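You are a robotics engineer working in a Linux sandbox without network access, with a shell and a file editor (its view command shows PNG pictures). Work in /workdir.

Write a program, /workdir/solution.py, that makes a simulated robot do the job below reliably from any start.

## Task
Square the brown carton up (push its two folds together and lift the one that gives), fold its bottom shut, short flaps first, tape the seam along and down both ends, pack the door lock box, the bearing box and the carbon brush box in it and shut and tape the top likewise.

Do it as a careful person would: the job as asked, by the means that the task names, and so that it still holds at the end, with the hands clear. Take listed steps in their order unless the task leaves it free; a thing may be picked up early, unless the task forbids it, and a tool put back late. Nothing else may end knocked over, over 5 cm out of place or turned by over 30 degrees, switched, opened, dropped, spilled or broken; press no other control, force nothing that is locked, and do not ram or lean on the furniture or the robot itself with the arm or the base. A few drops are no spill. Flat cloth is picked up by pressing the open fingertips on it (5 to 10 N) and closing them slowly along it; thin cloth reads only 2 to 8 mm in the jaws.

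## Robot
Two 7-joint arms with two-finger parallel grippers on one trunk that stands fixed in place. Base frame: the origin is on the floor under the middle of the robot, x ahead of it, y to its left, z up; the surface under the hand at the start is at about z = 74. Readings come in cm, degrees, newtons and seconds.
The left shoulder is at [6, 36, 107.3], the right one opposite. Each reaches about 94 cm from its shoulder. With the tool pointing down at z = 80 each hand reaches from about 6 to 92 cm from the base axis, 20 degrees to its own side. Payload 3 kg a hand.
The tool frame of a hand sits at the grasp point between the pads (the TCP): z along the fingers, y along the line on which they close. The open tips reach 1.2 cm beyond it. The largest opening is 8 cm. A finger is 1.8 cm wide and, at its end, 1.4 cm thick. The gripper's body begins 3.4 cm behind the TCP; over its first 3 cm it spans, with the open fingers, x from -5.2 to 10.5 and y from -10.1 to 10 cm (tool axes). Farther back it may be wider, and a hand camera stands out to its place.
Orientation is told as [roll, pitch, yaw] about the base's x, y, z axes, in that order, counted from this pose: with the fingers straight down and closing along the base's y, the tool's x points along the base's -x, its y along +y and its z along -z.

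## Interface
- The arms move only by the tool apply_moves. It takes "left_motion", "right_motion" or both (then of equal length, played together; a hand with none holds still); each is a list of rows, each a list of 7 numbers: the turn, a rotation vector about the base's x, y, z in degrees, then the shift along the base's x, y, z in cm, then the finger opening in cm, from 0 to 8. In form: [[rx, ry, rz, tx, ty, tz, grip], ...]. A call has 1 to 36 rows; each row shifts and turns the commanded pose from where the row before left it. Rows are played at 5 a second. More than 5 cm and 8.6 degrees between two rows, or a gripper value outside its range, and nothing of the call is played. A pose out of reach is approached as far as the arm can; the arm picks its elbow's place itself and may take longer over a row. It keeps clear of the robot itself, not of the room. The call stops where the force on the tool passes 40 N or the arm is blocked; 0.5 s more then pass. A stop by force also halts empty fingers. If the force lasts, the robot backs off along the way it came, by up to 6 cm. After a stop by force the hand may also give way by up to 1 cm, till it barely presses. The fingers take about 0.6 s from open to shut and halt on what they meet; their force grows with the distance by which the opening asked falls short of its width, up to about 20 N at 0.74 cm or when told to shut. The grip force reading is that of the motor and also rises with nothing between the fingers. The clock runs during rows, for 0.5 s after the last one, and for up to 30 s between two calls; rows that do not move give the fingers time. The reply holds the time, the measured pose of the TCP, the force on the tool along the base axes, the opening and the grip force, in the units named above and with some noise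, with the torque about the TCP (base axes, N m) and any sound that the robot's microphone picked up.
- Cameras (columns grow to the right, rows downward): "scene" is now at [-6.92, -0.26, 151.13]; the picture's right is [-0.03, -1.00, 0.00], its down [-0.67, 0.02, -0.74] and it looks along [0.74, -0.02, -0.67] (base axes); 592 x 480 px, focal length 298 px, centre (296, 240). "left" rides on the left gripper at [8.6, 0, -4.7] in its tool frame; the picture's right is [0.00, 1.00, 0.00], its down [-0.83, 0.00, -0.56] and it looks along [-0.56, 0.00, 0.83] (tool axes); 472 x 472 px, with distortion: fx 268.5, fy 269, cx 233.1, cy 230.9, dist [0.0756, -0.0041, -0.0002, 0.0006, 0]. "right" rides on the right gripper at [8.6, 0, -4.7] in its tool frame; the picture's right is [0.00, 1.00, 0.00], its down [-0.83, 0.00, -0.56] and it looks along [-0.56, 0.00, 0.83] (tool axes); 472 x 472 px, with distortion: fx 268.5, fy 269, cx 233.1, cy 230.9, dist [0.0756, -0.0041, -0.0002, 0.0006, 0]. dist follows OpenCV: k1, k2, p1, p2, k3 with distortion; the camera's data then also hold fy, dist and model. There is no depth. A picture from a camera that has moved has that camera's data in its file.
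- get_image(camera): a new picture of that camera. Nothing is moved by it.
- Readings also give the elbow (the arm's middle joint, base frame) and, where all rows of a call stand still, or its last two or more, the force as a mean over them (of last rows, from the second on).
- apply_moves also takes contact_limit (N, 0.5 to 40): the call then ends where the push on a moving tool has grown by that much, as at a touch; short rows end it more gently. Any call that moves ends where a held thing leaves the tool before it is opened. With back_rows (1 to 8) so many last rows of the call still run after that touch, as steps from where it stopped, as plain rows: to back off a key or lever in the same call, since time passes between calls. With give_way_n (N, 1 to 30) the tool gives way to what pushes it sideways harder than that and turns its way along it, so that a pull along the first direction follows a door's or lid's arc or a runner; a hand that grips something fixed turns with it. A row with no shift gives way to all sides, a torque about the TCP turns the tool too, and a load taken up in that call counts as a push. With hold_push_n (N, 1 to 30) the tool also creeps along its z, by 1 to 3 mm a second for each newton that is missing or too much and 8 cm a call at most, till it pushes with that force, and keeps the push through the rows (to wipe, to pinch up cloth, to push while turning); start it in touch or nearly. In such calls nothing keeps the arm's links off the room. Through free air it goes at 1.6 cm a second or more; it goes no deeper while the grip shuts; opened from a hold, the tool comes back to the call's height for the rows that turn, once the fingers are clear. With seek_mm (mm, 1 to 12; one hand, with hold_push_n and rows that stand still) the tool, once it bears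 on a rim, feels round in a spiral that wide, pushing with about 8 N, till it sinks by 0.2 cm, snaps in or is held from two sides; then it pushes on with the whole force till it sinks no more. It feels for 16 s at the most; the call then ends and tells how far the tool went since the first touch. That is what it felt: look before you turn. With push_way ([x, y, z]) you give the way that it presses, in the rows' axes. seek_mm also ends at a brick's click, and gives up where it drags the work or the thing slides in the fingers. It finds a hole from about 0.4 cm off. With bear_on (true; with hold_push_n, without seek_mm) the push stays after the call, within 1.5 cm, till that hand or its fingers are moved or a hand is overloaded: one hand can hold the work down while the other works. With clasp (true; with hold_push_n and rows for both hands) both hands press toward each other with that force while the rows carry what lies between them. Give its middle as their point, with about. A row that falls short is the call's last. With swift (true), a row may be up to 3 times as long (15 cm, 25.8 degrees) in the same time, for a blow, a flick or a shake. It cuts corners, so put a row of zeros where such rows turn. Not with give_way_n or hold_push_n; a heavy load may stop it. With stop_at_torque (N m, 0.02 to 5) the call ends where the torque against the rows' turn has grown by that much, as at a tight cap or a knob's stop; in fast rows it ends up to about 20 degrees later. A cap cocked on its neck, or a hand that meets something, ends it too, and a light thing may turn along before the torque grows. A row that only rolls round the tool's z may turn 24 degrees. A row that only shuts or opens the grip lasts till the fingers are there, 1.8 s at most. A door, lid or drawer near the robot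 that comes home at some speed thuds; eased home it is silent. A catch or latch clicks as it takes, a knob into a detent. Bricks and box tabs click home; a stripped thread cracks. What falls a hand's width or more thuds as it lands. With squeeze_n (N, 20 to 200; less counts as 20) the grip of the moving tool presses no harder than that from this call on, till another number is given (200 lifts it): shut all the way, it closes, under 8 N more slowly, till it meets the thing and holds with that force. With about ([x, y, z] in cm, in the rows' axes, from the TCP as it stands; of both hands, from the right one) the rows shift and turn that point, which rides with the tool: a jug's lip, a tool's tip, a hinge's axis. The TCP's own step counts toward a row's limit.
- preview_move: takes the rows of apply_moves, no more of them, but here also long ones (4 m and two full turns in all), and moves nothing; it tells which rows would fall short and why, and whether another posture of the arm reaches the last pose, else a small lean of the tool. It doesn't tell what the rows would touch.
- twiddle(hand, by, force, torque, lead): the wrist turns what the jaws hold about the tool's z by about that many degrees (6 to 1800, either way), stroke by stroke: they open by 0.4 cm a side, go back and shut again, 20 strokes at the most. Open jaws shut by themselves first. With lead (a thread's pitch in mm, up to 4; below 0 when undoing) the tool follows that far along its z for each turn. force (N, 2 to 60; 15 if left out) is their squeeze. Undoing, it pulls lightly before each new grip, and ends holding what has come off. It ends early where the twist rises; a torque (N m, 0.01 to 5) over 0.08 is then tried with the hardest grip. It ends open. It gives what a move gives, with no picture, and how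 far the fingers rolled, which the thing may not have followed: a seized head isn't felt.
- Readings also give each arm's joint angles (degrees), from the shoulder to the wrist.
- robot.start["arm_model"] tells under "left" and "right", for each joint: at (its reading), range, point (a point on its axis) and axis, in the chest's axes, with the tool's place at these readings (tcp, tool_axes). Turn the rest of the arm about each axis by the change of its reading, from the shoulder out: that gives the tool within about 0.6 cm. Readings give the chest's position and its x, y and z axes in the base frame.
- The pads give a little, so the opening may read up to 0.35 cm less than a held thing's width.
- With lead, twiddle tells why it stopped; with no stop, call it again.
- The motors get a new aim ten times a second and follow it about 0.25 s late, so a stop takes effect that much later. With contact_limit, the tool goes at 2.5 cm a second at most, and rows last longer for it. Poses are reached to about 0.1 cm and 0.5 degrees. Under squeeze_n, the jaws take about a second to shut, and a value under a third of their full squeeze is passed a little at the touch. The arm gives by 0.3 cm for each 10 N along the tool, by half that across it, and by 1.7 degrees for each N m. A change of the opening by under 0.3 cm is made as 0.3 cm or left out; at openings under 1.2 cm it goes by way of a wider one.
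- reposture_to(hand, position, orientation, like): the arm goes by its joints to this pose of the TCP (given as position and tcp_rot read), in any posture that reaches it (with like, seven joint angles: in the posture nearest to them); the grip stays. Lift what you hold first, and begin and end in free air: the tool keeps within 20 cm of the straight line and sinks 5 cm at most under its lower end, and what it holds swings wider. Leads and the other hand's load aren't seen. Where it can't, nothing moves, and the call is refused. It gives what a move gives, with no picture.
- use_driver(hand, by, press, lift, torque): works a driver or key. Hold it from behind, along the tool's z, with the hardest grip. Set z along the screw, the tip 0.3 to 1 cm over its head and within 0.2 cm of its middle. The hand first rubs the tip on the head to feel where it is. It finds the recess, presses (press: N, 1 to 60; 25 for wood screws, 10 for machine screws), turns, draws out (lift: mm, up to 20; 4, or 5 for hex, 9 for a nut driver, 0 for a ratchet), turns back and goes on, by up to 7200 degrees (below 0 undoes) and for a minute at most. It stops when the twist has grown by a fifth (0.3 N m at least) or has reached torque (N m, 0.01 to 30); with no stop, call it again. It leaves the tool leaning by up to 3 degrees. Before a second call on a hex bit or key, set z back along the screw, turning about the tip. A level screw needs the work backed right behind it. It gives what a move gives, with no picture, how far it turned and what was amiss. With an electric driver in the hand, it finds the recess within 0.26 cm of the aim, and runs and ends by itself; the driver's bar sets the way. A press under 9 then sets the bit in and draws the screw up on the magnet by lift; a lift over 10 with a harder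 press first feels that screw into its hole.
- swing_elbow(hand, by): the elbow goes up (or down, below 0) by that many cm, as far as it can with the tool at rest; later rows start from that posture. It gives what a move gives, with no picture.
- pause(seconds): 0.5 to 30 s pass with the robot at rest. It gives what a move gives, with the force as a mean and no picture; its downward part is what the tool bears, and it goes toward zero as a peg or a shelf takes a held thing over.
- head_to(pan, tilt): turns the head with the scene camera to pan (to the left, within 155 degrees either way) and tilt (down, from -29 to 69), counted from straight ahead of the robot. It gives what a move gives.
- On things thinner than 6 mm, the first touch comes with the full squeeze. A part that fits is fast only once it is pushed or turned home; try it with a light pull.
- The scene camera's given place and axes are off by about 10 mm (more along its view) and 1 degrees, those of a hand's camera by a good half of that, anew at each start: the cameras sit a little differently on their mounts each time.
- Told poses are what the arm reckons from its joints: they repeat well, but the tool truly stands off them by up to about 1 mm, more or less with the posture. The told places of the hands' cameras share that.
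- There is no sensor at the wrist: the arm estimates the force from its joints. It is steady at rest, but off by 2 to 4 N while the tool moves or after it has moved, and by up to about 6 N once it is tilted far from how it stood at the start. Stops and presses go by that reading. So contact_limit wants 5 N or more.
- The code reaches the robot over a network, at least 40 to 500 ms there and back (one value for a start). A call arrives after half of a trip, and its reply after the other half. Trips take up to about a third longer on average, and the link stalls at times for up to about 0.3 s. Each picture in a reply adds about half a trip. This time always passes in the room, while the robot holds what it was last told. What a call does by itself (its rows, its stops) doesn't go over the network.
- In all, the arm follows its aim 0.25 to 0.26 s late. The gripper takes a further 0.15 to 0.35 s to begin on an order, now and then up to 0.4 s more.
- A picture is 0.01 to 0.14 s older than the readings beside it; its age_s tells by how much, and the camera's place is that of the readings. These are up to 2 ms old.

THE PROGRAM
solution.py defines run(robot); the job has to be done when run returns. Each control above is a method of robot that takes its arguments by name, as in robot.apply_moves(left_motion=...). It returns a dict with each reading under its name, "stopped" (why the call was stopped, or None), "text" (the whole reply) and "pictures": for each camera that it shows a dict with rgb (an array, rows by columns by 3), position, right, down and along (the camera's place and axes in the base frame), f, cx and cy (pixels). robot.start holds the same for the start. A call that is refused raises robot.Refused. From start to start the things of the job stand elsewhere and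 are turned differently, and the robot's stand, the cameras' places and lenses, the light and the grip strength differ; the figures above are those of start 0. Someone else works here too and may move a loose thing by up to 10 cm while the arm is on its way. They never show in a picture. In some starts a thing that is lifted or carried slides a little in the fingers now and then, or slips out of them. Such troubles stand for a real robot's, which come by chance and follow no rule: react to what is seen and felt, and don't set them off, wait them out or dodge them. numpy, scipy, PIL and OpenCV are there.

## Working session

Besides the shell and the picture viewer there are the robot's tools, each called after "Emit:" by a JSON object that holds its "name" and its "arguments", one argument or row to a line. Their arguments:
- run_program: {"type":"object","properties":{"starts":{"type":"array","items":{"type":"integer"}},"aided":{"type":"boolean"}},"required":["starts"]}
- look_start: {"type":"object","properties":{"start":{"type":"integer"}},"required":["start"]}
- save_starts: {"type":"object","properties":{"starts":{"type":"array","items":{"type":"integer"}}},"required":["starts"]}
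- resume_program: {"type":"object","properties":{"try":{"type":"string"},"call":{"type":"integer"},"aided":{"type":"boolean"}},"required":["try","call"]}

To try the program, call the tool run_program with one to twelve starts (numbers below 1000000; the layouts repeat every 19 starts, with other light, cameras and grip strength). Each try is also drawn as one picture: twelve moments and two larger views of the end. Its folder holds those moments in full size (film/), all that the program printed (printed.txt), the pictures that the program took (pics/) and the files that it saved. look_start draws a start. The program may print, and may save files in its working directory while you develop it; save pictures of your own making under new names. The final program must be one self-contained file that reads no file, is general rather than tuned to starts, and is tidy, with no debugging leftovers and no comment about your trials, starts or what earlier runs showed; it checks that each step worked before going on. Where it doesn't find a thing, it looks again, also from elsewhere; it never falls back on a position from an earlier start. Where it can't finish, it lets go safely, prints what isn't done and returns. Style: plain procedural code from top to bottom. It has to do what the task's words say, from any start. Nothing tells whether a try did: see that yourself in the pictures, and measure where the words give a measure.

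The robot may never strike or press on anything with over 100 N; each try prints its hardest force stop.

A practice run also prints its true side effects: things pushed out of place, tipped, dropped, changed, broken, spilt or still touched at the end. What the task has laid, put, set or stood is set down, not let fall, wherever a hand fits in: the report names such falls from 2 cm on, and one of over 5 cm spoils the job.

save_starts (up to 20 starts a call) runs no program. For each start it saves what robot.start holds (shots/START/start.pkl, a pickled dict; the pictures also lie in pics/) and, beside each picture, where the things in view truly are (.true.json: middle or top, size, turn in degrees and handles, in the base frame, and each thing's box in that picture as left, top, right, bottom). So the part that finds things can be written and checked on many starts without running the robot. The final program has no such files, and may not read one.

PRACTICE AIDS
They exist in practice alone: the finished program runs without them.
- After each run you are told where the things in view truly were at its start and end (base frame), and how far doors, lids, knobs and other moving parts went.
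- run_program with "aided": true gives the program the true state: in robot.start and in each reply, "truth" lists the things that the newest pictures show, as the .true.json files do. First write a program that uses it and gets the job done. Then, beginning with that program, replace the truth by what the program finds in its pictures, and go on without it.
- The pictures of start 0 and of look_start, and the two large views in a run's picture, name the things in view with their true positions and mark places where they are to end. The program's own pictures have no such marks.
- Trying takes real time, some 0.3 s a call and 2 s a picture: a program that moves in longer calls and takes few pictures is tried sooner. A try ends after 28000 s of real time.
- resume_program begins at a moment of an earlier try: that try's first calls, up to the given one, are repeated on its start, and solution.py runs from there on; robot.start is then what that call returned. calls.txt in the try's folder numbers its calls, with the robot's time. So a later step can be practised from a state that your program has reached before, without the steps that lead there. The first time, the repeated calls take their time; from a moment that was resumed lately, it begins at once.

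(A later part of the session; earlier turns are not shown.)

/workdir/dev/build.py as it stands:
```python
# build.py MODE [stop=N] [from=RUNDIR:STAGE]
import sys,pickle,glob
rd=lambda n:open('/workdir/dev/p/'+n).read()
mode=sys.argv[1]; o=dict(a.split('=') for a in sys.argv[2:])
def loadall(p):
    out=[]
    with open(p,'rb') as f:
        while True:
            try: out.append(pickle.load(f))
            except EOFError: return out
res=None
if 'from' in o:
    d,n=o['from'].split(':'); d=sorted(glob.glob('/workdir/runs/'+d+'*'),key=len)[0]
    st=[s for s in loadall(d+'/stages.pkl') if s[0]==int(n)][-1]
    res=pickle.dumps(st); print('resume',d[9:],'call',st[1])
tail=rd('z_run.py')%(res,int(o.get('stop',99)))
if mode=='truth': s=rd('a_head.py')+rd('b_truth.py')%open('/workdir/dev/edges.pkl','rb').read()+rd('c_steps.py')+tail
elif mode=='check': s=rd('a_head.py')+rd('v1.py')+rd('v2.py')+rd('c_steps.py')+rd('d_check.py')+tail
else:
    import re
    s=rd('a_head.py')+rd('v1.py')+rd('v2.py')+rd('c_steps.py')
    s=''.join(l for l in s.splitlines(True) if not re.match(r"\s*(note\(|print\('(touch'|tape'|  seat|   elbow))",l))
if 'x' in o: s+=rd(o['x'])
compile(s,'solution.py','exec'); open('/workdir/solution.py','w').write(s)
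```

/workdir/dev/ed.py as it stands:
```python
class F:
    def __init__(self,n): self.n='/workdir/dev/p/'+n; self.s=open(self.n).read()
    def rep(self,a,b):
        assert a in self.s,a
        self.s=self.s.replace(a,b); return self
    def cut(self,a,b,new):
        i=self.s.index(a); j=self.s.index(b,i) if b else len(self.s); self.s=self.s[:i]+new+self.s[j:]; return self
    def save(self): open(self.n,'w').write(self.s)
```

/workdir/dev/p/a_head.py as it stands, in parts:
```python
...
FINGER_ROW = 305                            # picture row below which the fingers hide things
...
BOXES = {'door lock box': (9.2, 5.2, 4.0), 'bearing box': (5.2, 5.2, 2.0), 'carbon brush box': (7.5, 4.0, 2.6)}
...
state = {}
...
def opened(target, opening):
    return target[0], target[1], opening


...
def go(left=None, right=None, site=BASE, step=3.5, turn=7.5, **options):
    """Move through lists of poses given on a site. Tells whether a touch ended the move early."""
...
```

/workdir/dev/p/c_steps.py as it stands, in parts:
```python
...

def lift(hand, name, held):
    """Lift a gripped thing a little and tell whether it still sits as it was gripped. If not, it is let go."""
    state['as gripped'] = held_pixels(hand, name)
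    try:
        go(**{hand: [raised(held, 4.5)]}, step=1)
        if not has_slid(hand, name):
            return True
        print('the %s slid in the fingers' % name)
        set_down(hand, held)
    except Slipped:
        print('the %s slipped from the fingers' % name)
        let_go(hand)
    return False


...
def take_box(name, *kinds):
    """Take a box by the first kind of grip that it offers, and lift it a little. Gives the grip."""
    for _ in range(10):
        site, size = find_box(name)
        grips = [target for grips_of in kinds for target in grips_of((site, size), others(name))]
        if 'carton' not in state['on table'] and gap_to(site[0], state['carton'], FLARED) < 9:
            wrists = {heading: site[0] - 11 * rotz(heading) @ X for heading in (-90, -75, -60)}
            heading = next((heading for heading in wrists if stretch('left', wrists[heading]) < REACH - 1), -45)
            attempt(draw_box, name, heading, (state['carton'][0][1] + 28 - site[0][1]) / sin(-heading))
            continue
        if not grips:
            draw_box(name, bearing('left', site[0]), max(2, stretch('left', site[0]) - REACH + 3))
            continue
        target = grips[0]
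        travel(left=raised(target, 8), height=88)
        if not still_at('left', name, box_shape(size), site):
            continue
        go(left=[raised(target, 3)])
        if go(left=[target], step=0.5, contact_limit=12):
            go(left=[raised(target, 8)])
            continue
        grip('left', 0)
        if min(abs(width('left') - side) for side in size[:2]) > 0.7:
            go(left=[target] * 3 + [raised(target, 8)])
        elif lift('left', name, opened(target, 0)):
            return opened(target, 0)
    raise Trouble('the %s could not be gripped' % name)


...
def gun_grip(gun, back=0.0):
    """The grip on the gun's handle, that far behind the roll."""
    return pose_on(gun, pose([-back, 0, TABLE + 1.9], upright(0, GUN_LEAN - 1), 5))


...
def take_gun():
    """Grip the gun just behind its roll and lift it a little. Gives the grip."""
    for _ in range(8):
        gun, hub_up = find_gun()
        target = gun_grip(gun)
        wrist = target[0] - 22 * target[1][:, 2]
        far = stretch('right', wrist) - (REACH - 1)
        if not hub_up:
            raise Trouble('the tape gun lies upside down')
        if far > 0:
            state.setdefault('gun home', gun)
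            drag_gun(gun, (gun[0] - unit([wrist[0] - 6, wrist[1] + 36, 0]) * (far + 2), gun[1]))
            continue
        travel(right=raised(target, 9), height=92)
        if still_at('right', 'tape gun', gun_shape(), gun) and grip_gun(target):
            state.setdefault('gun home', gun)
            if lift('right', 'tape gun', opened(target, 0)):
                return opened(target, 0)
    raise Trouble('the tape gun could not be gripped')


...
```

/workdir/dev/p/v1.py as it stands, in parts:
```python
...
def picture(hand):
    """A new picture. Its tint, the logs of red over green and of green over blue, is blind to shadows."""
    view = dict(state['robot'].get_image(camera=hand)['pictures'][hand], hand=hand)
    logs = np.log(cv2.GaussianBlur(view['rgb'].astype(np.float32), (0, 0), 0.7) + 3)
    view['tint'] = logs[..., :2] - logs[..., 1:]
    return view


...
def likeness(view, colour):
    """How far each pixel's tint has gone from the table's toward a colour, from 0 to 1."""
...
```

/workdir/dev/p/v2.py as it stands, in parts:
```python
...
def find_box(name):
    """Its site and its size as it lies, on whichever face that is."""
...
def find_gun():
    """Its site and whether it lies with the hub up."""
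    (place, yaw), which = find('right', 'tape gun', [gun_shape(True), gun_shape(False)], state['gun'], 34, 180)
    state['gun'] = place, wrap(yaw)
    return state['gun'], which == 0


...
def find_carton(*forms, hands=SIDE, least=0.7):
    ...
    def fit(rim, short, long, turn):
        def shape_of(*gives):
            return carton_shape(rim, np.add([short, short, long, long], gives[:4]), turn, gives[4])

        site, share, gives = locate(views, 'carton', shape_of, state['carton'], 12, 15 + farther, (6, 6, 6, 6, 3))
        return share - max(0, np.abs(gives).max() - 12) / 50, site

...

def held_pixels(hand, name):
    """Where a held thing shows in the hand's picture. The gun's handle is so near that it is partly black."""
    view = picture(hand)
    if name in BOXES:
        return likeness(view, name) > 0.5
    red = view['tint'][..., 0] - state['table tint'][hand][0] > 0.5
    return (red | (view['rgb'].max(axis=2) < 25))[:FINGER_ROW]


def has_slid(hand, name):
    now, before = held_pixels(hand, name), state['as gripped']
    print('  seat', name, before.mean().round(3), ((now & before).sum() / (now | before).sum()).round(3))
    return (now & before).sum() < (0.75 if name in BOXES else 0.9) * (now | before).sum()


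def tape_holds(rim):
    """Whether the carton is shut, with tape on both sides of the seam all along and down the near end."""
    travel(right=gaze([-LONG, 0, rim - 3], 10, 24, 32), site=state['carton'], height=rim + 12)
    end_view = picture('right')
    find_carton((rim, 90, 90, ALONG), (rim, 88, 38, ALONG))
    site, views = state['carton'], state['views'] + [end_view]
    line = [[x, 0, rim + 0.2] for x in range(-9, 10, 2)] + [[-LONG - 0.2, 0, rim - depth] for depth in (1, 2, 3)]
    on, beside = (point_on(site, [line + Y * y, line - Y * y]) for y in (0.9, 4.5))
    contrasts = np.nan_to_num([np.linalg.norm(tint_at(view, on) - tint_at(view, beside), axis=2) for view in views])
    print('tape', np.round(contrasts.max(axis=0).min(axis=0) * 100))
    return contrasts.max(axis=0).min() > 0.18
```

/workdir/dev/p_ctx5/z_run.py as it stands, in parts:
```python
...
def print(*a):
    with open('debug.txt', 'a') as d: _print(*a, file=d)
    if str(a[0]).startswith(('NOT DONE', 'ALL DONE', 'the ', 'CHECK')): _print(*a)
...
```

View /tmp/a.png

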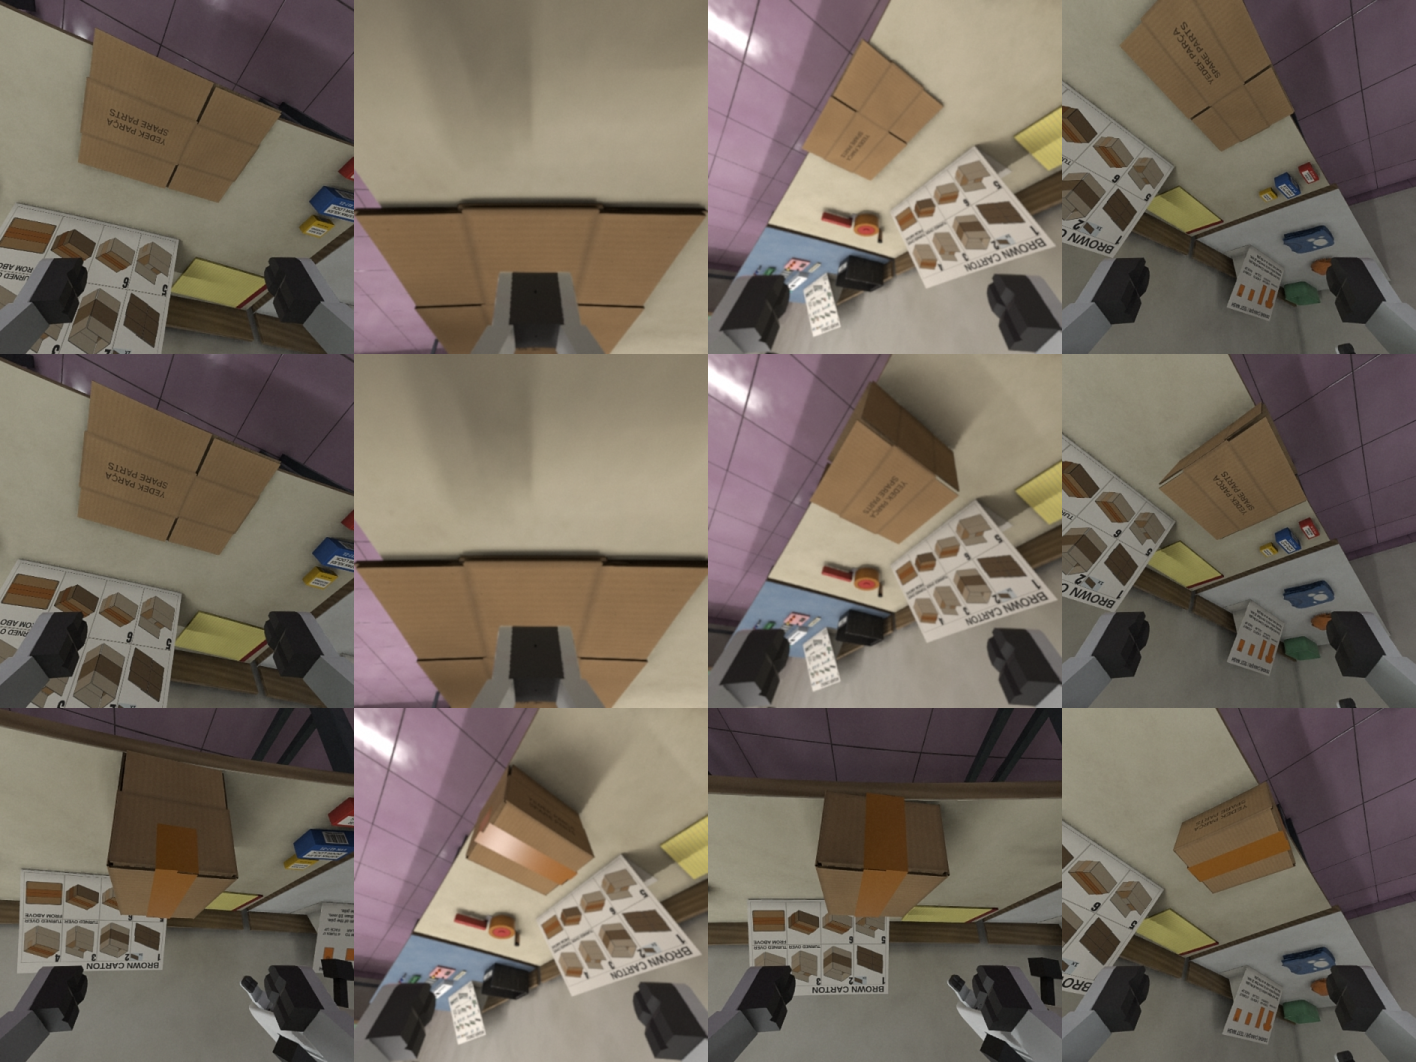

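```bash
cd /workdir/dev; python - <<'E'
from ed import F
f=F('v2.py')
f.cut("def held_pixels","def tape_holds",'''def held_pixels(hand, name):
    """Where a held thing shows in front of the fingers. The gun's handle is so near that it is partly black."""
    view = picture(hand)
    if name in BOXES:
        return likeness(dict(view, tint=view['tint'][:FINGER_ROW + 45, 100:-100]), name) > 0.5
    red = view['tint'][..., 0] - state['table tint'][hand][0] > 0.5
    return (red | (view['rgb'].max(axis=2) < 25))[:FINGER_ROW]


def has_slid(hand, name):
    """Whether a held thing has moved in the hand's picture since the last look."""
    before = state['as gripped']
    now = state['as gripped'] = held_pixels(hand, name)
    print('  seat', name, before.mean().round(3), ((now & before).sum() / (now | before).sum()).round(3))
    return (now & before).sum() < (0.75 if name in BOXES else 0.9) * (now | before).sum()


''')
f.save()
f=F('c_steps.py')
f.rep('''def lift(hand, name, held):
    """Lift a gripped thing a little and tell whether it still sits as it was gripped. If not, it is let go."""''',
'''def lift(hand, name, held, strict):
    """Lift a gripped thing a little and tell whether it is held, if strict just as it was gripped. If not, it is let go."""''')
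f.rep("        if not has_slid(hand, name):\n","        if not (has_slid(hand, name) and strict):\n")
f.rep("""    for _ in range(10):
        site, size = find_box(name)""","""    for tries in range(10):
        site, size = find_box(name)""")
f.rep("elif lift('left', name, opened(target, 0)):","elif lift('left', name, opened(target, 0), tries < 4):")
f.rep("""    for _ in range(8):
        gun, hub_up = find_gun()
        target = gun_grip(gun)""","""    for tries in range(8):
        gun, hub_up = find_gun()
        target = gun_grip(gun)""")
f.rep("if lift('right', 'tape gun', opened(target, 0)):","if lift('right', 'tape gun', opened(target, 0), tries < 5):")
f.save()
E
python build.py check stop=3
```

```text
(no output)
```

Emit:
{"name": "run_program", "arguments": {
  "starts": [120,116],
  "aided": true
}}

```text
start 120: the program ran to its end; ended at 183 s after 91 calls; force stops 0; side effects: none; picture: runs/072_start120/film.png
truly, at the start (base frame, cm): brown carton middle [78.5, -23.9, 74.2], turned -103.0 degrees; door lock box middle [70.8, 2.7, 76.0], turned -47.0 degrees; brown carton inside top [74.2, -22.9, 81.3], turned -103.0 degrees; bearing box middle [84.4, -1.2, 75.0], turned -13.0 degrees; carbon brush box middle [73.6, 17.4, 75.3], turned -16.0 degrees; brown carton back bottom flap middle [66.9, -35.6, 75.1], turned to 0.0 degrees (shut 90.0, open 0.0); brown carton back wall middle [75.3, -37.5, 75.1], turned to 178.0 degrees (shut 90.0, open 0.0); brown carton front bottom flap middle [70.1, -22.0, 74.2], turned to 0.0 degrees (shut 90.0, open 0.0); brown carton left bottom flap middle [71.1, -19.1, 74.8], turned to 0.0 degrees (shut 90.0, open 0.0); brown carton left wall middle [79.2, -21.0, 74.8], turned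 to 2.0 degrees (shut 90.0, open 0.0); brown carton back top flap middle [83.8, -39.5, 75.1], turned to 0.0 degrees (shut 90.0, open 0.0); brown carton front top flap middle [86.9, -25.8, 74.2], turned to 0.0 degrees (shut 90.0, open 0.0); brown carton left top flap middle [87.2, -22.8, 74.8], turned to 0.0 degrees (shut 90.0, open 0.0)
truly, at the end (base frame, cm): brown carton middle [71.6, -4.5, 74.2], turned -89.0 degrees; door lock box middle [74.3, 28.0, 76.0], turned -89.0 degrees; bearing box middle [82.3, 30.1, 75.0], turned 0.0 degrees; carbon brush box middle [65.3, 27.0, 75.3], turned -90.0 degrees; brown carton back bottom flap middle [63.0, -7.0, 88.3], turned to 0.0 degrees (shut 90.0, open 0.0); brown carton back wall middle [71.7, -6.9, 88.3], turned to 100.0 degrees (shut 90.0, open 0.0); brown carton left bottom flap middle [63.2, 4.4, 81.3], turned to 0.0 degrees (shut 90.0, open 0.0); brown carton back top flap middle [80.3, -6.7, 88.3], turned to 0.0 degrees (shut 90.0, open 0.0); brown carton right bottom flap middle [63.6, -16.0, 81.2], turned to -0.0 degrees (shut 90.0, open 0.0); brown carton left wall middle [71.5, 4.5, 81.3], turned to 80.0 degrees (shut 90.0, open 0.0); brown carton right wall middle [71.8, -15.9, 81.2], turned to 80.0 degrees (shut 90.0, open 0.0); brown carton left top flap middle [79.7, 4.6, 81.3], turned to 0.0 degrees (shut 90.0, open 0.0); brown carton right top flap middle [80.0, -15.7, 81.2], turned to -0.0 degrees (shut 90.0, open 0.0)
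truly, parts that move: brown carton back bottom flap turns from 90 (shut) to 0 (open) degrees: 0 at the start, 0 to 0 on the way, 0 at the end; brown carton back wall turns from 90 (shut) to 0 (open) degrees: 178 at the start, 45 to 178 on the way, 100 at the end; brown carton front bottom flap turns from 90 (shut) to 0 (open) degrees: 0 at the start, 0 to 0.1 on the way, 0.1 at the end; brown carton left bottom flap turns from 90 (shut) to 0 (open) degrees: 0 at the start, 0 to 0 on the way, 0 at the end; brown carton left wall turns from 90 (shut) to 0 (open) degrees: 2 at the start, 2 to 135 on the way, 80 at the end; brown carton back top flap turns from 90 (shut) to 0 (open) degrees: 0 at the start, 0 to 0 on the way, 0 at the end; brown carton front top flap turns from 90 (shut) to 0 (open) degrees: 0 at the start, 0 to 0.2 on the way, 0.2 at the end; brown carton left top flap turns from 90 (shut) to 0 (open) degrees: 0 at the start, 0 to 0 on the way, 0 at the end

start 116: the program ran to its end; ended at 190 s after 89 calls; force stops 0; side effects: none; picture: runs/072_start116/film.png
truly, at the start (base frame, cm): brown carton middle [63.7, -15.4, 74.2], turned -93.0 degrees; door lock box middle [65.0, 3.3, 76.0], turned -115.0 degrees; brown carton inside top [59.3, -15.1, 81.3], turned -93.0 degrees; bearing box middle [81.3, 19.5, 75.0], turned 3.0 degrees; carbon brush box middle [67.5, 20.8, 75.3], turned -14.0 degrees; brown carton back bottom flap middle [54.4, -28.9, 75.1], turned to 0.0 degrees (shut 90.0, open 0.0); brown carton back wall middle [63.0, -29.3, 75.1], turned to 178.0 degrees (shut 90.0, open 0.0); brown carton front bottom flap middle [55.1, -14.9, 74.2], turned to 0.0 degrees (shut 90.0, open 0.0); brown carton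 left bottom flap middle [55.6, -12.0, 74.8], turned to 0.0 degrees (shut 90.0, open 0.0); brown carton left wall middle [63.9, -12.4, 74.8], turned to 2.0 degrees (shut 90.0, open 0.0); brown carton back top flap middle [71.7, -29.8, 75.1], turned to 0.0 degrees (shut 90.0, open 0.0); brown carton front top flap middle [72.3, -15.8, 74.2], turned to 0.0 degrees (shut 90.0, open 0.0); brown carton left top flap middle [72.1, -12.8, 74.8], turned to 0.0 degrees (shut 90.0, open 0.0); red tape gun middle [81.9, -47.8, 76.9], turned 11.0 degrees
truly, at the end (base frame, cm): brown carton middle [64.9, -3.9, 74.2], turned -92.0 degrees; door lock box middle [68.3, 27.9, 76.0], turned 90.0 degrees; bearing box middle [56.3, 33.9, 75.0], turned -89.0 degrees; carbon brush box middle [57.2, 25.0, 75.3], turned 0.0 degrees; brown carton back bottom flap middle [56.2, -6.1, 88.3], turned to 0.0 degrees (shut 90.0, open 0.0); brown carton back wall middle [64.9, -6.4, 88.3], turned to 100.2 degrees (shut 90.0, open 0.0); brown carton left bottom flap middle [57.0, 5.3, 81.3], turned to 0.0 degrees (shut 90.0, open 0.0); brown carton back top flap middle [73.5, -6.6, 88.3], turned to 0.0 degrees (shut 90.0, open 0.0); brown carton right bottom flap middle [56.4, -15.1, 81.2], turned to -0.0 degrees (shut 90.0, open 0.0); brown carton left wall middle [65.2, 5.0, 81.3], turned to 79.8 degrees (shut 90.0, open 0.0); brown carton right wall middle [64.6, -15.3, 81.2], turned to 79.8 degrees (shut 90.0, open 0.0); brown carton left top flap middle [73.4, 4.8, 81.3], turned to 0.0 degrees (shut 90.0, open 0.0); brown carton right top flap middle [72.9, -15.6, 81.2], turned to -0.0 degrees (shut 90.0, open 0.0)
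truly, parts that move: brown carton back bottom flap turns from 90 (shut) to 0 (open) degrees: 0 at the start, 0 to 0 on the way, 0 at the end; brown carton back wall turns from 90 (shut) to 0 (open) degrees: 178 at the start, 45 to 178 on the way, 100.2 at the end; brown carton front bottom flap turns from 90 (shut) to 0 (open) degrees: 0 at the start, 0 to 0.1 on the way, 0.1 at the end; brown carton left bottom flap turns from 90 (shut) to 0 (open) degrees: 0 at the start, 0 to 0 on the way, 0 at the end; brown carton left wall turns from 90 (shut) to 0 (open) degrees: 2 at the start, 2 to 135 on the way, 79.8 at the end; brown carton back top flap turns from 90 (shut) to 0 (open) degrees: 0 at the start, 0 to 0 on the way, 0 at the end; brown carton front top flap turns from 90 (shut) to 0 (open) degrees: 0 at the start, 0 to 0.2 on the way, 0.2 at the end; brown carton left top flap turns from 90 (shut) to 0 (open) degrees: 0 at the start, 0 to 0 on the way, 0 at the end
the door lock box slipped from the fingers
```

```bash
cd /workdir/runs; for d in 072_* 058_*; do echo $d; grep -E "^(squeezed|lifted)" $d/debug.txt | sed -E 's/ q\[[^]]*\]//g; s/ w[0-9.]+//g' | cut -c1-150;  grep "see find carton" $d/debug.txt | tail -1 | cut -c1-140; done; grep -h seat 072_*/debug.txt; grep -B12 -A12 "slipped" 072_start116/debug.txt | cut -c1-200 | head -50
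```

```text
072_start116
squeezed t143 | l [65.0, 4.9, 75.4] F[-2, 32, 5] | r [63.8, -30.7, 76.6] F[-2, -29, 1] 
lifted t148 | l [64.8, 5.2, 75.4] F[1, 10, -1] | r [64.0, -25.8, 85.9] F[1, -10, 4] 
  see find carton [64.4 -6. ] -1.6 share 0.99 [] moved [ 0.1 -0. ] ERR [-0.21 -0.22] 0.4 
072_start120
squeezed t136 | l [71.6, 4.6, 75.4] F[-3, 31, 4] | r [71.6, -31.1, 76.6] F[1, -28, 2] 
lifted t141 | l [71.4, 4.8, 75.4] F[0, 10, -2] | r [71.6, -26.1, 86.0] F[0, -7, 5] 
  see find carton [71.4 -6.3] 0.4 share 0.98 [] moved [ 0.1 -0.3] ERR [ 0.08 -0.31] 0.4 
058_start105
squeezed t135 | l [65.2, 4.5, 75.6] F[-1, 27, 5] | r [63.9, -31.1, 76.6] F[0, -28, -2] 
lifted t140 | l [65.0, 4.6, 75.5] F[2, 7, 0] | r [64.2, -26.2, 85.8] F[1, -7, 0] 
  see find carton [64.6 -6.5] -1.8 share 1.00 [] moved [ 0.6 -0.5]  
058_start106
squeezed t106 | l [64.0, 0.8, 75.5] F[-4, 30, 5] | r [65.1, -34.8, 76.7] F[2, -29, 2] 
lifted t112 | l [63.9, 1.1, 75.4] F[0, 9, 0] | r [65.0, -29.9, 85.9] F[0, -8, 4] 
  see find carton [ 64.2 -10.1] 2.2 share 0.99 [] moved [-0.1 -0.3]  
058_start107
squeezed t96 | l [65.5, 7.6, 75.5] F[1, 34, 5] | r [63.9, -28.0, 76.7] F[-1, -31, 1] 
lifted t101 | l [65.2, 7.7, 75.4] F[2, 10, -3] | r [64.2, -23.1, 86.0] F[1, -7, 5] 
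  see find carton [64.7 -3.3] -2.1 share 1.00 [] moved [ 0.7 -0. ]  
058_start108
squeezed t122 | l [65.3, 12.2, 75.5] F[-2, 30, 4] | r [64.2, -23.5, 76.6] F[-1, -28, 1] 
lifted t127 | l [65.1, 12.4, 75.4] F[0, 8, 0] | r [64.3, -18.5, 85.9] F[-1, -7, 2] 
  see find carton [64.7  1.3] -1.4 share 0.97 [] moved [ 0.5 -0.3]  
058_start109
squeezed t128 | l [64.6, 0.9, 75.4] F[-3, 28, 6] | r [64.9, -34.7, 76.6] F[2, -27, 1] 
lifted t133 | l [64.3, 1.2, 75.3] F[-1, 7, -1] | r [64.9, -29.7, 85.8] F[1, -7, 3] 
  see find carton [64.4 -9.9] 1.1 share 0.99 [] moved [ 0.2 -0.2]  
058_start110
squeezed t137 | l [66.1, 4.6, 75.4] F[2, 29, 3] | r [62.7, -30.8, 76.5] F[-3, -28, 1] 
lifted t142 | l [65.9, 4.8, 75.3] F[2, 8, -3] | r [63.2, -26.0, 85.8] F[0, -6, 4] 
  see find carton [64.8 -6.3] -5.1 share 0.97 [] moved [ 0.8 -0.3]  
058_start111
squeezed t124 | l [64.0, 1.3, 75.3] F[-5, 31, 5] | r [64.3, -34.3, 76.6] F[1, -31, 3] 
lifted t129 | l [63.7, 1.6, 75.3] F[-2, 10, -2] | r [64.3, -29.3, 85.9] F[0, -7, 5] 
  see find carton [63.9 -9.6] 1.0 share 0.99 [] moved [-0.1 -0.1]  
058_start112
squeezed t132 | l [70.3, 4.7, 75.4] F[-1, 27, 4] | r [68.4, -30.9, 76.6] F[-2, -27, 0] 
lifted t137 | l [70.1, 4.9, 75.3] F[0, 8, -1] | r [68.6, -26.0, 85.9] F[-1, -6, 2] 
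  see find carton [69.4 -6.2] -2.6 share 0.99 [] moved [ 0.4 -0.2]  
058_start113
squeezed t140 | l [66.4, -4.0, 75.5] F[-1, 28, 6] | r [63.6, -39.6, 76.8] F[-2, -28, 2] 
lifted t146 | l [66.0, -3.9, 75.4] F[0, 6, 0] | r [63.8, -34.7, 86.0] F[1, -4, 3] 
  see find carton [ 65.1 -15. ] -3.5 share 1.00 [] moved [ 1.1 -0.2]  
058_start114
squeezed t121 | l [69.6, -3.7, 75.4] F[-2, 27, 5] | r [69.3, -39.4, 76.8] F[0, -29, 0] 
lifted t126 | l [69.3, -3.5, 75.3] F[-1, 8, 0] | r [69.4, -34.4, 85.9] F[0, -8, 2] 
  see find carton [ 69.2 -14.7] 0.1 share 1.00 [] moved [ 0.2 -0.2]  
  seat carbon brush box 0.169 0.988
  seat bearing box 0.149 0.99
  seat door lock box 0.307 0.998
  seat carbon brush box 0.157 0.982
  seat door lock box 0.363 0.997
  seat bearing box 0.11 0.972
      c37 apply t61.8 | l [56.3, 34.0, 75.7] F[1, 1, 0] w5.19 | r [57.8, -38.5, 115.5] F[1, -2, 1] w8.0  stopped in row 12 (left hand): the force on the tool changed by as much as was asked; the comma
      c38 apply t64.5 | l [56.2, 33.9, 87.7] F[1, 2, 0] w6.97 | r [57.9, -38.5, 115.5] F[1, -2, 1] w8.0  
      c39 apply t67.6 | l [62.6, 4.5, 96.8] F[-2, 0, 0] w7.98 | r [57.8, -38.6, 115.5] F[1, -1, 0] w8.0  
  see find door lock box [64.9  3.1] 65.0 share 1.00 [] moved [-0.  -0.1] ERR [-0.08 -0.18] 0.0 
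  see find door lock box [64.4  3.4] 64.7 share 0.61 [] moved [-0.6  0.2] ERR [-0.63  0.09] -0.3 
  see find door lock box [63.3  5.2] 65.2 share 0.45 [] moved [-1.7  2. ] ERR [-1.74  1.92] 0.2 
      c41 apply t72.3 | l [64.9, 3.2, 84.8] F[0, 0, 0] w7.98 | r [57.9, -38.6, 115.5] F[2, -1, 0] w8.0  
  see still_at door lock box [65.1  3.1] 65.0 share 1.00 [] moved [0.2 0. ] ERR [ 0.07 -0.16] 0.0 
      c43 apply t73.7 | l [64.9, 3.2, 79.8] F[0, 0, 1] w7.98 | r [57.8, -38.5, 115.6] F[2, -1, 0] w8.0  
      c44 apply t75.6 | l [64.9, 3.2, 76.8] F[0, 1, 2] w7.98 | r [57.8, -38.5, 115.5] F[2, -1, 0] w8.0  
      c45 apply t77.5 | l [64.9, 3.2, 76.8] F[0, 1, 2] w5.11 | r [57.8, -38.5, 115.5] F[2, -1, 0] w8.0  
      c47 apply t79.5 | l [64.9, 3.2, 81.3] F[1, 0, 0] w2.93 | r [57.9, -38.5, 115.5] F[2, -1, 0] w8.0  stopped in row 5 (left hand): the held thing left the tool; the commanded pose is now the measur
the door lock box slipped from the fingers
      c48 apply t82.5 | l [64.9, 3.2, 93.3] F[1, 0, 0] w5.04 | r [57.9, -38.5, 115.5] F[2, -1, 0] w8.0  
      c49 apply t86.3 | l [62.4, 4.6, 96.9] F[0, 0, 0] w8.0 | r [57.9, -38.5, 115.5] F[1, -1, 0] w8.0  
  see find door lock box [65.   3.2] 64.7 share 1.00 [] moved [0.  0.1] ERR [-0.05 -0.11] -0.3 
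  see find door lock box [64.4  3.5] 64.6 share 0.63 [] moved [-0.5  0.3] ERR [-0.6   0.16] -0.4 
  see find door lock box [63.3  5.3] 65.2 share 0.45 [] moved [-1.6  2.2] ERR [-1.73  1.98] 0.2 
      c51 apply t90.8 | l [64.9, 3.3, 84.8] F[1, 0, 1] w8.0 | r [57.8, -38.5, 115.6] F[1, 0, 0] w8.0  
  see still_at door lock box [65.1  3.2] 64.9 share 1.00 [] moved [0.1 0. ] ERR [ 0.09 -0.08] -0.1 
      c53 apply t92.2 | l [64.9, 3.2, 79.7] F[-1, 1, 0] w8.0 | r [57.8, -38.5, 115.5] F[2, 0, 0] w8.0  
      c54 apply t94.1 | l [65.0, 3.2, 76.8] F[0, 0, 1] w8.0 | r [57.9, -38.6, 115.5] F[1, -1, 0] w8.0  
      c55 apply t95.8 | l [64.9, 3.2, 76.8] F[-1, 0, 0] w5.11 | r [57.8, -38.5, 115.5] F[1, -1, 0] w8.0  
      c57 apply t97.9 | l [64.9, 3.3, 81.2] F[-1, 2, -2] w5.11 | r [57.8, -38.5, 115.5] F[1, -1, 0] w8.0  
  seat door lock box 0.307 0.998
```

```bash
cd /workdir/dev; python - <<'E'
from ed import F
f=F('v2.py')
f.rep("state['carton'], 12, 15 + farther, (6, 6, 6, 6, 3))","state['carton'], 12, 15 + 3 * farther, (6, 6, 6, 6, 3))")
f.save()
E
python build.py check
```

```text
(no output)
```

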